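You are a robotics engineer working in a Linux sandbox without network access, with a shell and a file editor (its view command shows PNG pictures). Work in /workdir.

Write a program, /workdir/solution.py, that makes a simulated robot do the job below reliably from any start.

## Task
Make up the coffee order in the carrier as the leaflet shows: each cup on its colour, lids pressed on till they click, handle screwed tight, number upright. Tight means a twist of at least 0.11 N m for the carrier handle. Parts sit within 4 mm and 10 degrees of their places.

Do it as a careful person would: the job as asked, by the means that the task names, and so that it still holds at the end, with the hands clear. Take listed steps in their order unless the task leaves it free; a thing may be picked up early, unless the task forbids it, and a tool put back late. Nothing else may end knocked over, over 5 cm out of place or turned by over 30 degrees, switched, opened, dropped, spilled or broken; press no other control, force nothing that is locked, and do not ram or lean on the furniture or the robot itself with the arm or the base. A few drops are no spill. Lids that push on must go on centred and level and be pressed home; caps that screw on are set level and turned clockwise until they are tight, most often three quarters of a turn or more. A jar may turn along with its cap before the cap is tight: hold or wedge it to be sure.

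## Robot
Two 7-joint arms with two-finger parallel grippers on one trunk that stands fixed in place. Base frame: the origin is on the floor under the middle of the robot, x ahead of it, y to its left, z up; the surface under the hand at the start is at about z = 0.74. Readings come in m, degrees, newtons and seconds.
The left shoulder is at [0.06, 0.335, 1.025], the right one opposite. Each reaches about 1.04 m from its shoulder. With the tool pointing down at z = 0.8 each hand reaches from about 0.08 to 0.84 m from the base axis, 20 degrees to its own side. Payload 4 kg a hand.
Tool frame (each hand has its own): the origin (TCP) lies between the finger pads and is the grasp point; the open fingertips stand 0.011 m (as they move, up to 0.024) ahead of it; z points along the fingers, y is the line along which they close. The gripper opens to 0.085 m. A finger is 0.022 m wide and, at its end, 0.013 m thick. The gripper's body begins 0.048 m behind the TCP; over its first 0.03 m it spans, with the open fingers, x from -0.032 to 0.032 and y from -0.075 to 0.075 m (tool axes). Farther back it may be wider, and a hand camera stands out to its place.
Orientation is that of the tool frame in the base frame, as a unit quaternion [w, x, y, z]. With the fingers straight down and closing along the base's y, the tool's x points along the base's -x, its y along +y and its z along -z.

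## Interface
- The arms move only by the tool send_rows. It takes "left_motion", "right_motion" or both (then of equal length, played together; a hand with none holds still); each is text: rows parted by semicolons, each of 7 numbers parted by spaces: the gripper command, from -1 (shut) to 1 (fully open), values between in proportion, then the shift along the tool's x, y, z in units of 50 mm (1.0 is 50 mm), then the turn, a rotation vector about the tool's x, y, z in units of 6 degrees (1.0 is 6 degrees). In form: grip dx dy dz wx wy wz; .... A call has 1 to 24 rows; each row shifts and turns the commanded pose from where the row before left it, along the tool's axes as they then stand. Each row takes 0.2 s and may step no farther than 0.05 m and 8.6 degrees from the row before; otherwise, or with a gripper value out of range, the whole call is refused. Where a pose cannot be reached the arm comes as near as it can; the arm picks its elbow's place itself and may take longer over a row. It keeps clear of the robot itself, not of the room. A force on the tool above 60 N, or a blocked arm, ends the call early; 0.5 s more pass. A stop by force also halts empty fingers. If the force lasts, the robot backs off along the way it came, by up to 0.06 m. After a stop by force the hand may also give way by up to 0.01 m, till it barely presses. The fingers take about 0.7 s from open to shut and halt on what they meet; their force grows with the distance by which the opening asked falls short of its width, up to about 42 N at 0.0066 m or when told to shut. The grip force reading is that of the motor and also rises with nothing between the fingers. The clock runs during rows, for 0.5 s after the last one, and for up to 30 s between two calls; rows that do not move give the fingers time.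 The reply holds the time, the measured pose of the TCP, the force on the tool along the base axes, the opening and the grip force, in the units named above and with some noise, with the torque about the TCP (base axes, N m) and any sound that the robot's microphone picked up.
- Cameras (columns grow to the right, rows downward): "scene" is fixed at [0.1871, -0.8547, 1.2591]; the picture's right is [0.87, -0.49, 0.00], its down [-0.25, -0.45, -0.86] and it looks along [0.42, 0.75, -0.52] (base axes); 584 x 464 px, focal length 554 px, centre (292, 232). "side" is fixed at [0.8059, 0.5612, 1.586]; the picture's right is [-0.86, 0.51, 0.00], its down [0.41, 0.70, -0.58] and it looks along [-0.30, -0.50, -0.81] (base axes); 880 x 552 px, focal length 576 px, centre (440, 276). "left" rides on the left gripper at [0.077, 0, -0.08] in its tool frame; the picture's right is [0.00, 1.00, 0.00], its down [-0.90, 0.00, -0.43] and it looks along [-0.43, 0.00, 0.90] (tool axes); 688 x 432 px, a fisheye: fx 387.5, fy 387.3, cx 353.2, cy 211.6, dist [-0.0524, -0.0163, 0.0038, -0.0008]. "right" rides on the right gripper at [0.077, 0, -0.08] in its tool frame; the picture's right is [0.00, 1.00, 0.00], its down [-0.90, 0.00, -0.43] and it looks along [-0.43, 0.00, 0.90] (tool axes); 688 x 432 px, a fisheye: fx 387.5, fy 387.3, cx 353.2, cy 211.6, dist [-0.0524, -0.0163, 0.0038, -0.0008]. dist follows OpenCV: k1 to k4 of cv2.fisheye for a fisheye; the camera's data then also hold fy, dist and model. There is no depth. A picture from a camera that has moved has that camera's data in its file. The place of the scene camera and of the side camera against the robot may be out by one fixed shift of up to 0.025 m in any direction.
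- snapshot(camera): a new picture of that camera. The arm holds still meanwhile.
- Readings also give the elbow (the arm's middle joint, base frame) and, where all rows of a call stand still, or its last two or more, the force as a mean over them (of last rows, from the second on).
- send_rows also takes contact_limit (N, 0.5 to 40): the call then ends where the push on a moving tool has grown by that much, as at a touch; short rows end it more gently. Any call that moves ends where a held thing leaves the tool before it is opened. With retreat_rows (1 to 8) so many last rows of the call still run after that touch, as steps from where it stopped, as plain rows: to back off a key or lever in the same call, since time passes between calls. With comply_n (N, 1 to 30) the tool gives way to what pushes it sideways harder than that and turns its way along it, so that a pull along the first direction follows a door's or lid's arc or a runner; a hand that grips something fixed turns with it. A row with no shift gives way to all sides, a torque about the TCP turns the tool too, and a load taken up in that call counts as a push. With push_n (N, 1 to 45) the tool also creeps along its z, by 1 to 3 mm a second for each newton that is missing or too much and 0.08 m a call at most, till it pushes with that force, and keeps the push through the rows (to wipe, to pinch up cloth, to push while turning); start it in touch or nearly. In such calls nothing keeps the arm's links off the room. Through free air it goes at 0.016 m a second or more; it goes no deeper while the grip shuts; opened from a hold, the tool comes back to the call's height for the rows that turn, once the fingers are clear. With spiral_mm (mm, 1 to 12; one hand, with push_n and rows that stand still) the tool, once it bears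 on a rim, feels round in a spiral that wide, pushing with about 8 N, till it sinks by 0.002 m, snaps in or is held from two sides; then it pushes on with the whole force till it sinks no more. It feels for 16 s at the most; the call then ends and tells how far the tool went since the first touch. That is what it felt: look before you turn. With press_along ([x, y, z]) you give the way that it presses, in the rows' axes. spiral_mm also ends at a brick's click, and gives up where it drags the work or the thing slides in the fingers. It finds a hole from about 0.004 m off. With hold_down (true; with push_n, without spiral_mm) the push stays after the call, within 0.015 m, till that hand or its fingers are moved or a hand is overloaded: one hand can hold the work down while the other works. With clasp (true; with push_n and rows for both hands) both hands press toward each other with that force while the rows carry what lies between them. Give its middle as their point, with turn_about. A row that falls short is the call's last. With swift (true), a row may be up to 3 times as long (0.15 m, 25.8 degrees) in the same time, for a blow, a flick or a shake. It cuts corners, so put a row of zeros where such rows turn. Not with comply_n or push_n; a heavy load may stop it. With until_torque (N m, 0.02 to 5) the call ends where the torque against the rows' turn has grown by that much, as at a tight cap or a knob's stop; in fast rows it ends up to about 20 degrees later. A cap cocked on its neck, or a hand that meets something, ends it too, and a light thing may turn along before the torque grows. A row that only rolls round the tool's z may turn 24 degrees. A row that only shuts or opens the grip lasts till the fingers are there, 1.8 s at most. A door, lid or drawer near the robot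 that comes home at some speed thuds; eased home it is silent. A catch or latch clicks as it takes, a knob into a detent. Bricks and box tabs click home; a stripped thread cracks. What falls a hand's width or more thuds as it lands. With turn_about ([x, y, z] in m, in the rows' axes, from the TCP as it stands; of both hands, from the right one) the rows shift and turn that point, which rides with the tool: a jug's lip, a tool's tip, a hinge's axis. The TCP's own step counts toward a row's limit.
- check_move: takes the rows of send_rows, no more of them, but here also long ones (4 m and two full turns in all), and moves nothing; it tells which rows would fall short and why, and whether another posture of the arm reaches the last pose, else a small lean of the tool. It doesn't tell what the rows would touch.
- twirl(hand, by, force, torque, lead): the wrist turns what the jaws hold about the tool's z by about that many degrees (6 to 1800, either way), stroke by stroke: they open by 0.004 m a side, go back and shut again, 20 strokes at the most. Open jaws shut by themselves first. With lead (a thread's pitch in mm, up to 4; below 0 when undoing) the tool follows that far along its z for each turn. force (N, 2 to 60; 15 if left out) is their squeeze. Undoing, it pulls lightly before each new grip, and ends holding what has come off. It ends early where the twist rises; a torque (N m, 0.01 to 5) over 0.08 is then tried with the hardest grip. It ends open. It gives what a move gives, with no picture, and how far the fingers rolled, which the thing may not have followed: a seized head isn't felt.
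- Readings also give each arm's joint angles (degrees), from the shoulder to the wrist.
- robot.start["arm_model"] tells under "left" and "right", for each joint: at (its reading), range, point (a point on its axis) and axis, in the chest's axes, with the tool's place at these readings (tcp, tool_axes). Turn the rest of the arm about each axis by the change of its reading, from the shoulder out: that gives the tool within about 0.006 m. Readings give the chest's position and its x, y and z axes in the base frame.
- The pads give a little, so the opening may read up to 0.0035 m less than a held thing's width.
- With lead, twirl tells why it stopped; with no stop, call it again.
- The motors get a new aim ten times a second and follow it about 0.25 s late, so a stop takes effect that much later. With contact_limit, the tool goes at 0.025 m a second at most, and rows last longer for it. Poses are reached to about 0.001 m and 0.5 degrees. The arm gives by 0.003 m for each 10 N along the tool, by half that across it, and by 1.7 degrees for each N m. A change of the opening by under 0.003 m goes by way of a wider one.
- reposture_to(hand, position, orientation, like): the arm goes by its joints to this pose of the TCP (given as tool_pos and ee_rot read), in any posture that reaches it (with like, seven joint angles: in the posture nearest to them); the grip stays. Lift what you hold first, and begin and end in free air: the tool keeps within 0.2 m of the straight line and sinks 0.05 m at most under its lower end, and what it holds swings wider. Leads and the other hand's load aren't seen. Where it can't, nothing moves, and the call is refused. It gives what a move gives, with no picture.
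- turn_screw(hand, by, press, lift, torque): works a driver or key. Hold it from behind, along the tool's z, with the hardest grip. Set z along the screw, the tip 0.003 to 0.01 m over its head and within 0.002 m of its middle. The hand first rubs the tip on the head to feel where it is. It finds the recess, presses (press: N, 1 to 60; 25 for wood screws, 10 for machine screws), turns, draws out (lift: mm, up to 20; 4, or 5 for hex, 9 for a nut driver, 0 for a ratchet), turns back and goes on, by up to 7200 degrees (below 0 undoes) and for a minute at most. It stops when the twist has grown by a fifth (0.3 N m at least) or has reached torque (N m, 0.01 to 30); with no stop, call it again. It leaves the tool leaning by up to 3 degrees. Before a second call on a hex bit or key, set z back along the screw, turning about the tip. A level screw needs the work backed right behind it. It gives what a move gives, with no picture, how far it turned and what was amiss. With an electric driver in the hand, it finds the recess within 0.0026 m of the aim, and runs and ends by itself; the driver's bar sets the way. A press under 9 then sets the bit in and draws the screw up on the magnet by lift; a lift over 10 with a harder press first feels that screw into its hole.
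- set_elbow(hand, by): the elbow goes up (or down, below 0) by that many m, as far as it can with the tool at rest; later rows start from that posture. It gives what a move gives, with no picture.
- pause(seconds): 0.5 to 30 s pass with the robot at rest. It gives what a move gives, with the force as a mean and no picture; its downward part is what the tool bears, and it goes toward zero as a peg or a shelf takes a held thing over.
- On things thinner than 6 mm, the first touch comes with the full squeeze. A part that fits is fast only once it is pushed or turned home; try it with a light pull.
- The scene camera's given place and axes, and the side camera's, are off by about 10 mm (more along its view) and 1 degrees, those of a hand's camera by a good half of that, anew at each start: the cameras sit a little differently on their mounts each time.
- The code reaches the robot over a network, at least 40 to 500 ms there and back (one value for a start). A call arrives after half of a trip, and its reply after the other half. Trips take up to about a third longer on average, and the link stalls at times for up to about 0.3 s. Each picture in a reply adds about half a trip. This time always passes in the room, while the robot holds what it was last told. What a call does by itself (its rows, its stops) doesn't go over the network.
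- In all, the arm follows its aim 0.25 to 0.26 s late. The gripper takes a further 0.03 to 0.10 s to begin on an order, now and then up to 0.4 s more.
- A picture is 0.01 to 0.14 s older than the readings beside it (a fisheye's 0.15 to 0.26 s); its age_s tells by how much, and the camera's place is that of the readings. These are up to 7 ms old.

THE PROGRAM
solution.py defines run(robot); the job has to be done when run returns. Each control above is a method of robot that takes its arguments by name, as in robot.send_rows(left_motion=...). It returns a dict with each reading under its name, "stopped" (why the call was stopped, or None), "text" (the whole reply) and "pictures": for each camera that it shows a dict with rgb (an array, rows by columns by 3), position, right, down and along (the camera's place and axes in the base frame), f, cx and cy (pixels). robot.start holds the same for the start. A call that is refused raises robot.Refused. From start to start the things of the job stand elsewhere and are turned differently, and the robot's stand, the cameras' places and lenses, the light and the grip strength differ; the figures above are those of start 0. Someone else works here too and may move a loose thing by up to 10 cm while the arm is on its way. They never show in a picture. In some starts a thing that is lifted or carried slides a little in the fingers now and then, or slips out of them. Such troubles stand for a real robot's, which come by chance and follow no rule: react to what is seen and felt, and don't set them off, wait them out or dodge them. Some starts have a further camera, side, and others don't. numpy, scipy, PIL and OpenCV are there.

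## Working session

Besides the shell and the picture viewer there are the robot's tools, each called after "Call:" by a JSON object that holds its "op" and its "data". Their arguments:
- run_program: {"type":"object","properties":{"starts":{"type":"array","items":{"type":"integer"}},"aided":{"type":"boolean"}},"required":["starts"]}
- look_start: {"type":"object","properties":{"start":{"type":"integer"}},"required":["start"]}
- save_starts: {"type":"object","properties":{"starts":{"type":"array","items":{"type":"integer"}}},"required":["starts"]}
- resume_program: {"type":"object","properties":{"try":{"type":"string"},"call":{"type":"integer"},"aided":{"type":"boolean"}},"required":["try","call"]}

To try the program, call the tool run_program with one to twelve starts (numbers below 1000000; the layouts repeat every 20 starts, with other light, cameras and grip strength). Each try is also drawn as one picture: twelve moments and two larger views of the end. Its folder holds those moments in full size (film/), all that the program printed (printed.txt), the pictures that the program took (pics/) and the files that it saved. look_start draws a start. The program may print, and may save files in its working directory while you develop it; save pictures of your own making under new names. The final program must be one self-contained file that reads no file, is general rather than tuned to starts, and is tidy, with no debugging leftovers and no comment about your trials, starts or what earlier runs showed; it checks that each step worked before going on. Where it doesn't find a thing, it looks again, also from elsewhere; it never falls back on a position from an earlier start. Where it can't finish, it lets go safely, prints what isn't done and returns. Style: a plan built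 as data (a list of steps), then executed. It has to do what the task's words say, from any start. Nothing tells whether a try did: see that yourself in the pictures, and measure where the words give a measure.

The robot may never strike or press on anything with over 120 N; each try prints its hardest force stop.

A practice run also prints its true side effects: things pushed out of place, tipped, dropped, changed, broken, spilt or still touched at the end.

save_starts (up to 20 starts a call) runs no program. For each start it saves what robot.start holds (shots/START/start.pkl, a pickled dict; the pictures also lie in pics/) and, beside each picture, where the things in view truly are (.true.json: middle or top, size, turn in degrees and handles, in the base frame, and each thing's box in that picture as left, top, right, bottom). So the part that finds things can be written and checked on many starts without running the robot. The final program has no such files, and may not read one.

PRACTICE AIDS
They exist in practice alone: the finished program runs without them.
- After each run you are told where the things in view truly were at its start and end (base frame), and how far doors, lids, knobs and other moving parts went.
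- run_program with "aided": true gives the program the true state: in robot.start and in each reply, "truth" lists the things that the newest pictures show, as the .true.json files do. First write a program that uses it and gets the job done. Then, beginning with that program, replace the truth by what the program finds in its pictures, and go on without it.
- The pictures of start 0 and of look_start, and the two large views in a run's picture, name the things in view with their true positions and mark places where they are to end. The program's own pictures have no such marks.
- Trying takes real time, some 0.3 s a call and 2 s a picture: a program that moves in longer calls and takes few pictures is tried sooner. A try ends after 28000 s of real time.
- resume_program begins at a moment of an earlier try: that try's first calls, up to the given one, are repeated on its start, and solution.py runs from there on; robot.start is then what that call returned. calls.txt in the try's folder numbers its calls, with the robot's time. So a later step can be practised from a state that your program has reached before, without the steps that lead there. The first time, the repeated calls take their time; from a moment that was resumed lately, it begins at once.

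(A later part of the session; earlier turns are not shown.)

View /workdir/v/a.png

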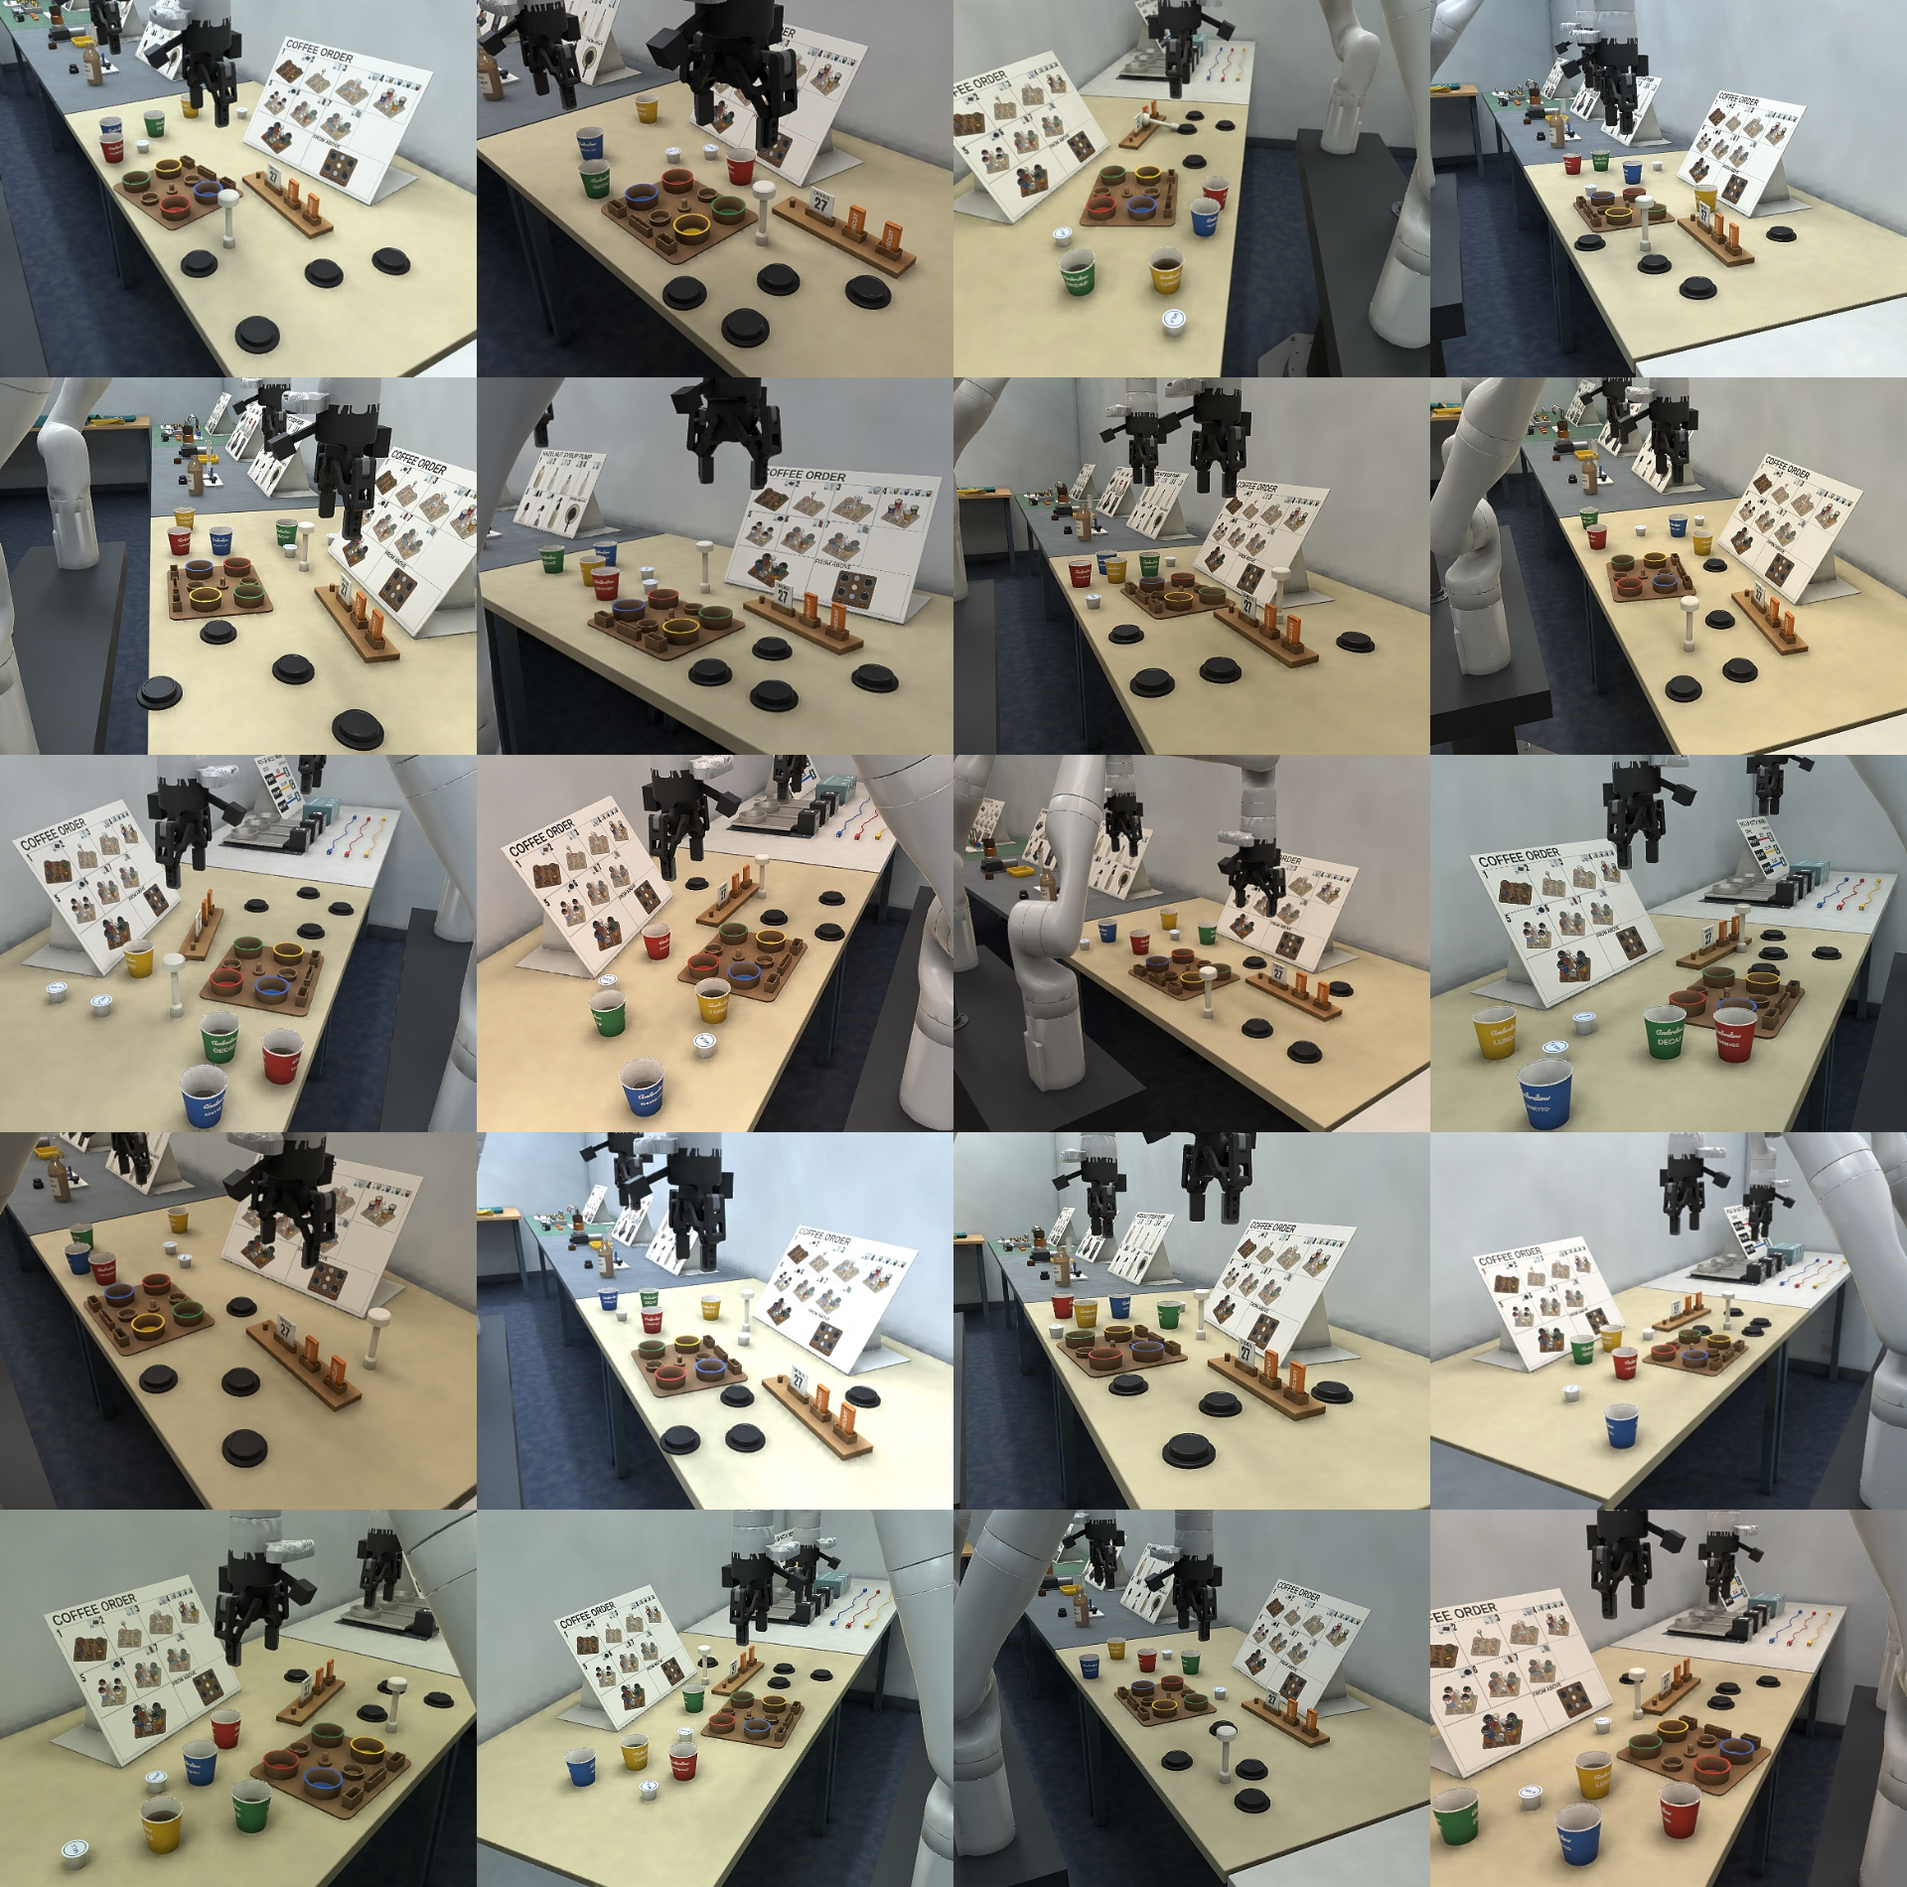

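View /workdir/v/b.png

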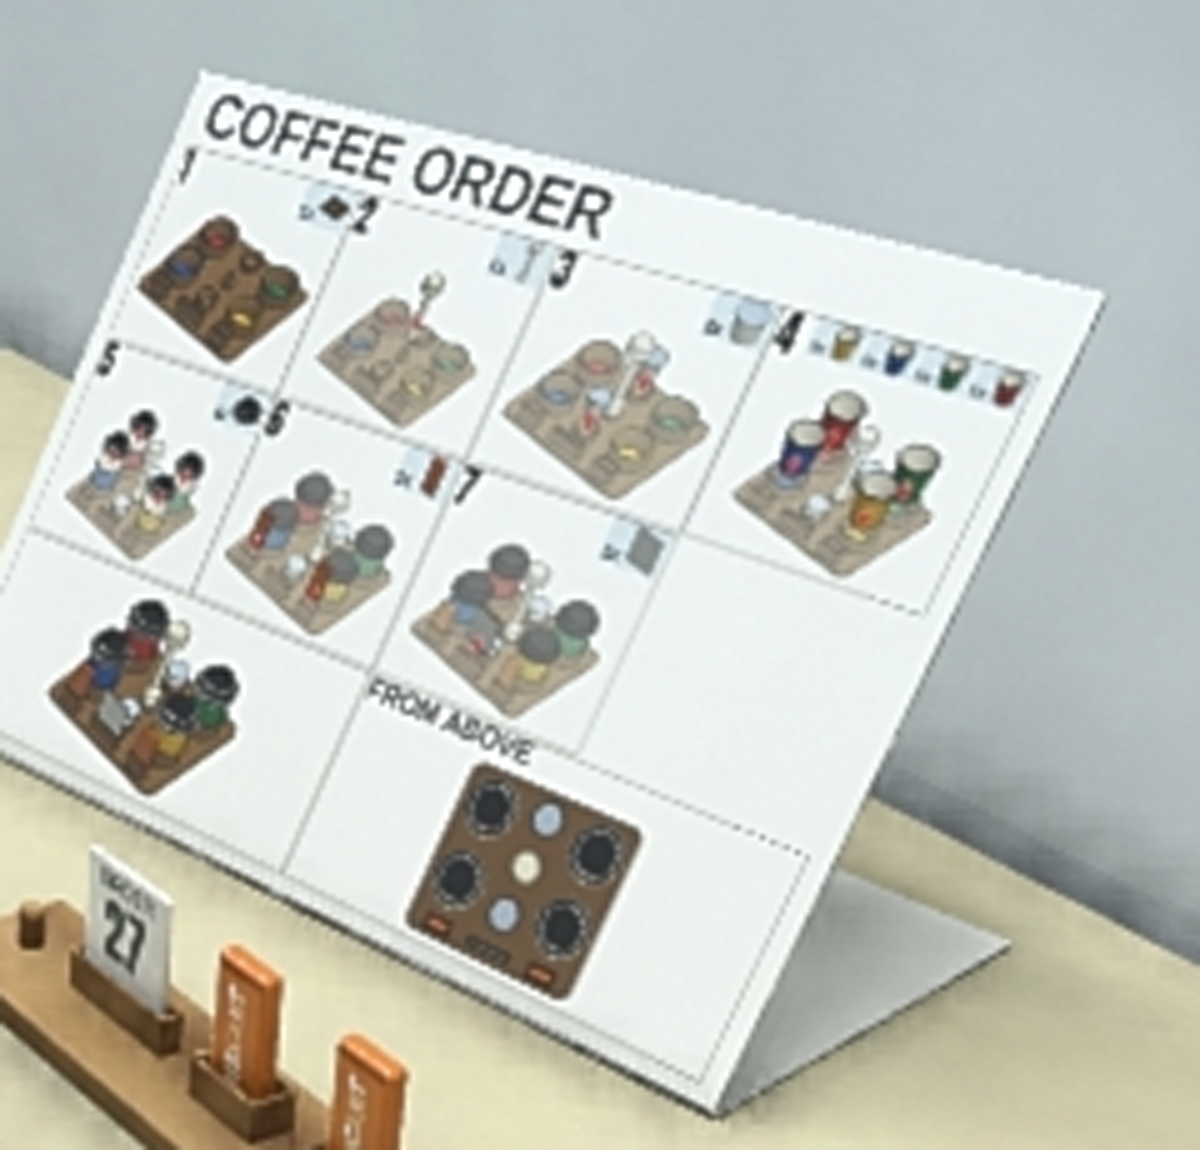

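```bash
cd /workdir; python3 - <<'E'
import pickle, json, numpy as np, glob, cv2
for i in range(20):
    th={}
    for f in glob.glob(f'shots/{i}/pics/*.true.json'):
        for t in json.load(open(f))['things']:
            th[(t['name'],tuple(t['centre']))]=t
    for t in th.values():
        if t['tilt']!=0 or t['name']=='order leaflet' or set(t)-{'name','centre','size','yaw','tilt','foot_top_z','box'}: print(i,t)
a=cv2.imread('shots/2/pics/000_right.png');b=cv2.imread('shots/2/pics/000_side.png')
c=cv2.imread('shots/2/pics/000_scene.png')
cv2.imwrite('v/a.png',np.hstack([cv2.resize(a,None,fx=1.5,fy=1.5),cv2.resize(c[90:234,170:330],None,fx=4.5,fy=4.5,interpolation=cv2.INTER_CUBIC)]))
E
```

```text
2 {'name': 'wrapped biscuit', 'centre': [0.65, -0.381, 0.786], 'size': [0.028, 0.01, 0.06], 'yaw': -98.0, 'tilt': 9, 'foot_top_z': [0.754, 0.817], 'box': [28, 267, 54, 302]}
2 {'name': 'number tag', 'centre': [0.656, -0.305, 0.784], 'size': [0.05, 0.003, 0.06], 'yaw': -97.0, 'tilt': 1, 'foot_top_z': [0.754, 0.815], 'box': [55, 277, 98, 311]}
2 {'name': 'carrier handle', 'centre': [0.602, -0.361, 0.77], 'size': [0.038, 0.038, 0.115], 'yaw': 50.0, 'tilt': 71, 'foot_top_z': [0.73, 0.809], 'box': [31, 209, 71, 295]}
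11 {'name': 'order leaflet', 'centre': [0.772, -0.058, 0.873], 'size': [0.42, 0.193, 0.265], 'yaw': -93.0, 'tilt': 0, 'foot_top_z': [0.74, 1.005], 'box': [29, 238, 448, 537]}
```

View /workdir/v/a.png

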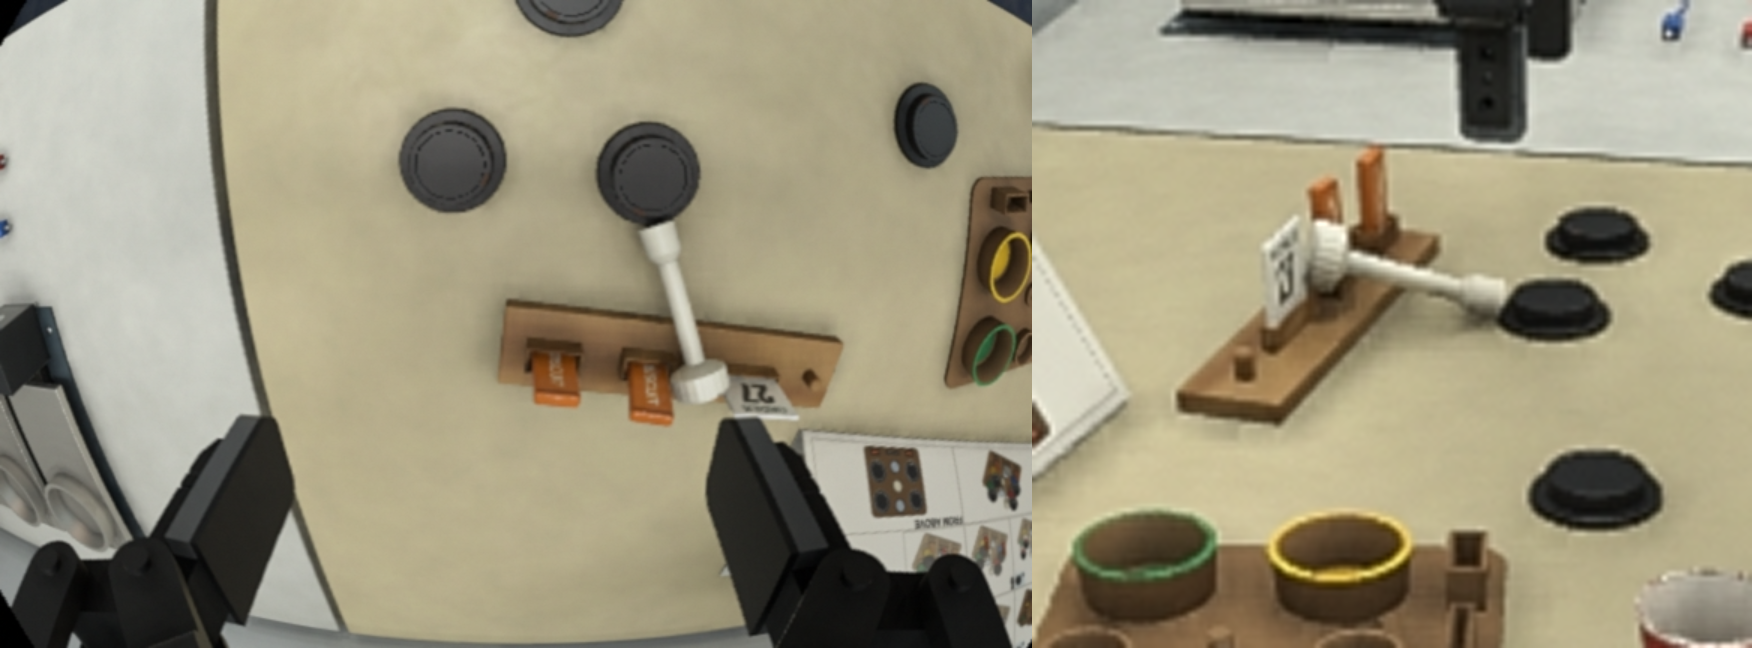

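```bash
cd /workdir; mkdir -p dev; cat > dev/lib0.py <<'E'
import numpy as np, pickle, time
from scipy.spatial.transform import Rotation as Rot
def quat2R(q): return Rot.from_quat([q[1],q[2],q[3],q[0]]).as_matrix()
def R2quat(R):
    q=Rot.from_matrix(R).as_quat(); return [float(q[3]),float(q[0]),float(q[1]),float(q[2])]
def rz(a): return Rot.from_euler('z',a,degrees=True).as_matrix()
def ry(a): return Rot.from_euler('y',a,degrees=True).as_matrix()
def rx(a): return Rot.from_euler('x',a,degrees=True).as_matrix()
def down(yaw=0,pitch=0): return rz(yaw)@np.diag([-1.,1,-1])@ry(pitch)
class B:
    def __init__(s,robot):
        s.r=robot; s.st=robot.start; s.g={'left':1,'right':1}; s.n=0; s.shots=[]
    def pose(s,h): return np.array(s.st[h+'_tool_pos']),quat2R(s.st[h+'_ee_rot'])
    def rows(s,h,p,R,step=0.04,astep=8,grip=None):
        p0,R0=s.pose(h); p=np.array(p,float)
        rv=Rot.from_matrix(R0.T@R).as_rotvec()
        n=int(max(1,np.ceil(np.linalg.norm(p-p0)/step),np.ceil(np.degrees(np.linalg.norm(rv))/astep)))
        out=[];Rc=R0
        if grip is not None: s.g[h]=grip
        for i in range(n):
            d=Rc.T@(p-p0)/n/0.05; w=np.degrees(rv)/n/6
            out.append(' '.join(f'{v:.5f}' for v in [s.g[h],*d,*w]))
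            Rc=Rc@Rot.from_rotvec(rv/n).as_matrix()
        return out
    def send(s,h,rows,**k):
        for i in range(0,len(rows),24):
            s.st=s.r.send_rows(**{h+'_motion':';'.join(rows[i:i+24])},**k)
            if s.st['stopped']: print('STOP',s.st['stopped']); break
        return s.st
    def go(s,h,p,R,step=0.04,astep=8,grip=None,**k):
        s.send(h,s.rows(h,p,R,step,astep,grip),**k)
        p1,R1=s.pose(h)
        print('go',h,np.round(p,4),'err mm',np.round((p1-p)*1000,1),'deg',round(np.degrees(Rot.from_matrix(R.T@R1).magnitude()),2),'J',s.st[h+'_joint angles'],'F',s.st[h+'_contact_force'],'t',s.st['clock'],list(s.st.get('pictures',{})))
    def grip(s,h,g):
        s.g[h]=g; s.send(h,[f'{g} 0 0 0 0 0 0']); print('grip',g,s.st[h+'_gripper_width'],s.st[h+'_grip_force'],s.st[h+'_contact_force'])
    def snap(s,c,tag=''):
        r=s.r.snapshot(camera=c); s.shots.append((tag,c,r)); return r
    def save(s): pickle.dump(s.shots,open('shots.pkl','wb'))
    def look(s,h,target,dist,yaw,pitch=0,tag=''):
        R=down(yaw,pitch); al=R@np.array([-0.43,0,0.903]); c=np.array(target)-al*dist
        s.go(h,c-R@np.array([0.077,0,-0.08]),R); return s.snap(h,tag)
E
cat dev/lib0.py > solution.py; cat >> solution.py <<'E'
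def run(robot):
    b=B(robot)
    print(robot.start['truth'][:1] if isinstance(robot.start['truth'],list) else robot.start['truth'].keys())
    b.go('left',[0.35,0.45,1.05],down(0))
    r=b.look('right',[0.87,0.0,0.88],0.27,0,-35,'leaf')
    print(r['text']); print([k for k in r])
    print([t for t in r['truth'] if 'leaf' in t['name']])
    b.look('right',[0.87,0.08,0.9],0.2,0,-35,'leaf')
    b.look('right',[0.87,-0.08,0.9],0.2,0,-35,'leaf')
    b.go('right',[0.5,-0.05,1.0],down(0))
    for yaw in (0,-60,-120,-180):
        b.look('right',[0.506,-0.026,0.75],0.26,yaw,0,'car')
    b.look('right',[0.506,-0.026,0.75],0.24,-180,25,'cartop')
    b.look('right',[0.506,-0.026,0.75],0.24,-90,25,'cartop')
    b.look('right',[0.506,-0.026,0.75],0.24,0,25,'cartop')
    b.go('right',[0.45,-0.25,1.0],down(0))
    b.look('right',[0.513,-0.255,0.80],0.24,0,-30,'handle')
    b.go('right',[0.45,-0.25,1.0],down(0))
    b.look('right',[0.685,-0.2,0.78],0.22,0,-25,'caddy')
    b.go('right',[0.45,-0.35,1.0],down(0))
    b.look('right',[0.616,-0.409,0.75],0.17,0,-25,'lid')
    b.go('right',[0.45,-0.35,1.0],down(0))
    b.look('left',[0.55,0.27,0.77],0.22,0,-20,'cups')
    print(b.r.check_move(right_motion='1 0 0 0 0 0 -15; 1 -10 0 0 0 0 0')['text'])
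    b.save()
E
```

```text
(no output)
```

Call:
{"op": "run_program", "data": {"starts": [0], "aided": true}}

```text
start 0: the program ran to its end; ended at 54 s after 35 calls; force stops 0; side effects: none; picture: runs/002_start0/film.png
truly, at the start (base frame, m): cup carrier middle [0.506, -0.026, 0.754], turned 103.0 degrees; red espresso cup middle [0.428, 0.201, 0.771], turned -167.0 degrees; green espresso cup middle [0.576, 0.294, 0.771], turned -146.0 degrees; blue espresso cup middle [0.458, 0.308, 0.771], turned -167.0 degrees; yellow espresso cup middle [0.723, 0.374, 0.771], turned -81.0 degrees; milk portion middle [0.508, 0.207, 0.753], turned -25.0 degrees; wrapped biscuit middle [0.685, -0.218, 0.784], turned -90.0 degrees; milk portion middle [0.854, 0.284, 0.753], turned -169.0 degrees; wrapped biscuit middle [0.685, -0.283, 0.784], turned -90.0 degrees; number tag middle [0.685, -0.146, 0.784], turned -90.0 degrees; espresso lid middle [0.445, -0.465, 0.748], turned 127.0 degrees; espresso lid middle [0.741, -0.444, 0.748], turned 50.0 degrees; espresso lid middle [0.439, -0.279, 0.748], turned 72.0 degrees; espresso lid middle [0.616, -0.409, 0.748], turned -145.0 degrees; carrier handle middle [0.513, -0.255, 0.797], turned 66.0 degrees; wooden caddy middle [0.685, -0.188, 0.755], turned -90.0 degrees
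truly, at the end (base frame, m): cup carrier middle [0.506, -0.026, 0.754], turned 103.0 degrees; red espresso cup middle [0.428, 0.201, 0.771], turned -167.0 degrees; green espresso cup middle [0.576, 0.294, 0.771], turned -146.0 degrees; blue espresso cup middle [0.458, 0.308, 0.771], turned -167.0 degrees; yellow espresso cup middle [0.723, 0.374, 0.771], turned -81.0 degrees; milk portion middle [0.508, 0.207, 0.753], turned -25.0 degrees; wrapped biscuit middle [0.685, -0.218, 0.784], turned -90.0 degrees; milk portion middle [0.854, 0.284, 0.753], turned -169.0 degrees; wrapped biscuit middle [0.685, -0.283, 0.784], turned -90.0 degrees; number tag middle [0.685, -0.146, 0.784], turned -90.0 degrees; espresso lid middle [0.445, -0.465, 0.748], turned 127.0 degrees; espresso lid middle [0.741, -0.444, 0.748], turned 50.0 degrees; espresso lid middle [0.439, -0.279, 0.748], turned 72.0 degrees; espresso lid middle [0.616, -0.409, 0.748], turned -145.0 degrees; carrier handle middle [0.513, -0.255, 0.797], turned 66.0 degrees; wooden caddy middle [0.685, -0.188, 0.755], turned -90.0 degrees
38.5, 53.7, 57.3, 55.8, 129.5] F [0.1, 1.3, 0.1] t 11.0 []
go right [ 0.5  -0.05  1.  ] err mm [ 0.5 -0.2  0.8] deg 0.53 J [6.0, 40.2, -52.6, 71.9, 31.7, 82.2, 124.3] F [0.1, -0.3, 0.3] t 14.0 []
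go right [ 0.4712 -0.026   0.9048] err mm [-0.9  0.9 -0.9] deg 0.43 J [8.9, 44.4, -49.8, 84.2, 34.8, 67.6, 116.2] F [-0.1, -0.6, 0.2] t 15.4 []
go right [0.4886 0.0041 0.9048] err mm [-0.3 -1.3  0.3] deg 0.3 J [19.7, 43.1, -33.6, 77.0, 24.1, 67.3, 64.4] F [0.4, 0.0, -0.6] t 19.0 []
go right [0.5234 0.0041 0.9048] err mm [ 0.7 -0.2  0.6] deg 0.19 J [26.4, 43.6, -18.1, 70.3, 13.4, 68.0, 15.1] F [0.1, 0.6, -0.6] t 21.8 []
go right [ 0.5408 -0.026   0.9048] err mm [-0.7 -0.8 -0.4] deg 0.16 J [30.4, 41.7, -3.2, 71.9, 2.3, 66.3, -33.7] F [0.6, 0.1, -0.4] t 24.8 []
go right [ 0.472 -0.026  0.885] err mm [ 0.4 -0.3  1.3] deg 0.21 J [57.2, 28.4, 14.3, 108.8, 23.7, 27.9, -65.1] F [0.0, 0.7, 0.6] t 27.0 []
go right [ 0.506 -0.06   0.885] err mm [-0.6  0.6 -1. ] deg 0.36 J [-17.0, 48.8, -59.0, 97.2, 26.8, 42.3, 45.6] F [-0.5, 0.3, -1.0] t 30.6 []
go right [ 0.54  -0.026  0.885] err mm [-0.5  0.6  0.1] deg 0.36 J [12.9, 72.8, -66.3, 35.9, 42.7, 108.3, 131.4] F [0.7, 0.8, 0.2] t 34.2 []
go right [ 0.45 -0.25  1.  ] err mm [-0.2 -0.5 -0.6] deg 0.34 J [-37.6, 42.2, -87.4, 96.6, 42.7, 83.4, 125.2] F [-0.3, -0.6, -0.5] t 37.0 []
go right [ 0.422  -0.255   0.9053] err mm [-0.1  0.2  0.2] deg 0.33 J [-39.7, 24.8, -75.3, 139.1, 86.0, 37.3, 77.0] F [-0.3, -1.6, 0.0] t 39.0 []
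go right [ 0.45 -0.25  1.  ] err mm [0.  0.5 0.5] deg 0.28 J [-36.8, 35.9, -79.0, 96.3, 35.9, 78.3, 132.2] F [0.7, -0.4, 0.1] t 41.5 []
go right [ 0.6189 -0.2     0.8801] err mm [ 0.2  0.  -0.5] deg 0.43 J [-16.6, 45.3, -55.0, 100.6, 71.3, 47.0, 107.7] F [-0.7, 0.5, -0.1] t 43.5 []
go right [ 0.45 -0.35  1.  ] err mm [-1.2 -0.1 -1. ] deg 0.83 J [-53.3, 35.1, -80.6, 98.7, 36.1, 76.9, 145.9] F [-0.3, -1.2, 0.5] t 46.1 []
go right [ 0.5885 -0.409   0.8183] err mm [-2.7 -1.  -2.1] deg 0.99 J [-45.4, 48.9, -52.8, 112.1, 82.7, 31.7, 119.0] F [-0.3, 0.1, -0.1] t 48.1 []
go right [ 0.45 -0.35  1.  ] err mm [-0.4 -0.7 -0.7] deg 0.58 J [-53.2, 36.1, -81.5, 98.2, 36.9, 78.0, 145.4] F [0.4, -1.1, 0.7] t 50.5 []
go left [0.4929 0.27   0.8755] err mm [-0.8  1.1 -1. ] deg 0.27 J [-28.5, 30.9, -53.1, 122.1, 63.4, 33.8, 110.5] F [-0.4, 0.3, -0.9] t 53.0 []
right hand would fall short: row 1, 2 (row 1: joint 6, 7 at its end (1 is at the shoulder); short by 0.002 m and 26.0 degrees; another posture of the arm reaches the last pose)
```

```bash
cd /workdir; ls runs/002_start0 runs/002_start0/pics | head -80; head -c 3500 runs/002_start0/printed.txt; head -20 runs/002_start0/calls.txt | cut -c1-200
```

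```text
runs/002_start0:
calls.txt
film
film.png
pics
printed.txt
shots.pkl
solution.py

runs/002_start0/pics:
000_left.json
000_left.png
000_right.json
000_right.png
000_scene.json
000_scene.png
000_side.json
000_side.png
004_right.json
004_right.png
006_right.json
006_right.png
008_right.json
008_right.png
012_right.json
012_right.png
015_right.json
015_right.png
017_right.json
017_right.png
020_right.json
020_right.png
022_right.json
022_right.png
025_right.json
025_right.png
027_right.json
027_right.png
031_right.json
031_right.png
035_right.json
035_right.png
038_right.json
038_right.png
042_left.json
042_left.png
[{'name': 'cup carrier', 'centre': [0.506, -0.026, 0.754], 'size': [0.236, 0.206, 0.029], 'yaw': 103.0, 'tilt': 0, 'foot_top_z': [0.74, 0.769]}]
go left [0.35 0.45 1.05] err mm [ 0.3 -0.9  0.5] deg 0.32 J [-92.3, 22.2, -92.4, 102.8, 22.4, 78.9, 175.2] F [-1.3, -0.2, 0.2] t 3.4 []
go right [0.744  0.     0.9918] err mm [-1.8  0.5 -0.1] deg 0.52 J [18.1, 50.4, -37.3, 57.1, 58.3, 59.9, 120.3] F [0.2, 0.1, 0.6] t 6.0 []
taken
['stopped', 'text', 'taken', 'truth', 'pictures']
[{'name': 'order leaflet', 'centre': [0.894, -0.065, 0.873], 'size': [0.42, 0.193, 0.265], 'yaw': -80.0, 'tilt': 0, 'foot_top_z': [0.74, 1.005]}]
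go right [0.8049 0.08   0.9772] err mm [ 1.2 -1.4  1.5] deg 0.53 J [31.8, 68.8, -36.1, 15.1, 56.9, 71.8, 137.2] F [-0.9, -0.6, 1.2] t 8.2 []
go right [ 0.8049 -0.08    0.9772] err mm [ 0.5  2.3 -0.9] deg 0.26 J [9.5, 53.8, -38.5, 53.7, 57.3, 55.8, 129.5] F [0.1, 1.3, 0.1] t 11.0 []
go right [ 0.5  -0.05  1.  ] err mm [ 0.5 -0.2  0.8] deg 0.53 J [6.0, 40.2, -52.6, 71.9, 31.7, 82.2, 124.3] F [0.1, -0.3, 0.3] t 14.0 []
go right [ 0.4712 -0.026   0.9048] err mm [-0.9  0.9 -0.9] deg 0.43 J [8.9, 44.4, -49.8, 84.2, 34.8, 67.6, 116.2] F [-0.1, -0.6, 0.2] t 15.4 []
go right [0.4886 0.0041 0.9048] err mm [-0.3 -1.3  0.3] deg 0.3 J [19.7, 43.1, -33.6, 77.0, 24.1, 67.3, 64.4] F [0.4, 0.0, -0.6] t 19.0 []
go right [0.5234 0.0041 0.9048] err mm [ 0.7 -0.2  0.6] deg 0.19 J [26.4, 43.6, -18.1, 70.3, 13.4, 68.0, 15.1] F [0.1, 0.6, -0.6] t 21.8 []
go right [ 0.5408 -0.026   0.9048] err mm [-0.7 -0.8 -0.4] deg 0.16 J [30.4, 41.7, -3.2, 71.9, 2.3, 66.3, -33.7] F [0.6, 0.1, -0.4] t 24.8 []
go right [ 0.472 -0.026  0.885] err mm [ 0.4 -0.3  1.3] deg 0.21 J [57.2, 28.4, 14.3, 108.8, 23.7, 27.9, -65.1] F [0.0, 0.7, 0.6] t 27.0 []
go right [ 0.506 -0.06   0.885] err mm [-0.6  0.6 -1. ] deg 0.36 J [-17.0, 48.8, -59.0, 97.2, 26.8, 42.3, 45.6] F [-0.5, 0.3, -1.0] t 30.6 []
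go right [ 0.54  -0.026  0.885] err mm [-0.5  0.6  0.1] deg 0.36 J [12.9, 72.8, -66.3, 35.9, 42.7, 108.3, 131.4] F [0.7, 0.8, 0.2] t 34.2 []
go right [ 0.45 -0.25  1.  ] err mm [-0.2 -0.5 -0.6] deg 0.34 J [-37.6, 42.2, -87.4, 96.6, 42.7, 83.4, 125.2] F [-0.3, -0.6, -0.5] t 37.0 []
go right [ 0.422  -0.255   0.9053] err mm [-0.1  0.2  0.2] deg 0.33 J [-39.7, 24.8, -75.3, 139.1, 86.0, 37.3, 77.0] F [-0.3, -1.6, 0.0] t 39.0 []
go right [ 0.45 -0.25  1.  ] err mm [0.  0.5 0.5] deg 0.28 J [-36.8, 35.9, -79.0, 96.3, 35.9, 78.3, 132.2] F [0.7, -0.4, 0.1] t 41.5 []
go right [ 0.6189 -0.2     0.8801] err mm [ 0.2  0.  -0.5] deg 0.43 J [-16.6, 45.3, -55.0, 100.6, 71.3, 47.0, 107.7] F [-0.7, 0.5, -0.1] t 43.5 []
go right [ 0.45 -0.35  1.  ] err mm [-1.2 -0.1 -1. ] deg 0.83 J [-53.3, 35.1, -80.6, 98.7, 36.1, 76.9, 145.9] F [-0.3, -1.2, 0.5] t 46.1 []
go right [ 0.5885 -0.409   0.8183] err mm [-2.7 -1.  -2.1] deg 0.99 J [-45.4, 48.9, -52.8, 112.1, 82.7, 31.7, 119.0] F [-0.3, 0.1, -0.1] t 48.1 []
go right [ 0.45 -0.35  1.  ] err mm [-0.4 -0.7 -0.7] deg 0.58 J [-53.2, 36.1, -81.5, 98.2, 36.9, 78.0, 145.4] F [0.4, -1.1, 0.7] t 50.5 []
go left [0.4929 0.27   0.8755] err mm [-0.8  1.1 -1. ] deg 0.27 J [-28.5, 30.9, -53.1, 122.1, 63.4, 33.8, 110.5] F [-0.4, 0.3, -0.9] t 53.0 []
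right hand would fall short: row 1, 2 (row 1: joint 6, 7 at its end (1 is at the shoulder); short by 0.002 m and 26.0 degrees; another posture of the arm reaches the last pose)
1 3.4 s send_rows
2 6.0 s send_rows
3 6.2 s snapshot
4 8.2 s send_rows
5 8.4 s snapshot
6 11.0 s send_rows
7 11.3 s snapshot
8 14.0 s send_rows
9 15.4 s send_rows
10 15.7 s snapshot
11 19.0 s send_rows
12 19.3 s snapshot
13 21.8 s send_rows
14 22.1 s snapshot
15 24.8 s send_rows
16 25.1 s snapshot
17 27.0 s send_rows
18 27.3 s snapshot
19 30.6 s send_rows
20 30.9 s snapshot
```

```bash
cd /workdir; python3 - <<'E'
import cv2,numpy as np
P='runs/002_start0/pics/'
ims=[cv2.resize(cv2.imread(P+f'{n}_right.png')[::-1,::-1][100:,60:640],None,fx=2.6,fy=2.6,interpolation=cv2.INTER_CUBIC) for n in ('006','008')]
cv2.imwrite('v/a.png',np.vstack(ims))
ims=[cv2.imread(P+f'{n}.png') for n in ('004_right','012_right','022_right','027_right','031_right','035_right','038_right','042_left')]
cv2.imwrite('v/b.png',np.vstack([np.hstack(ims[i:i+2]) for i in (0,2,4,6)]))
E
```

```text
(no output)
```

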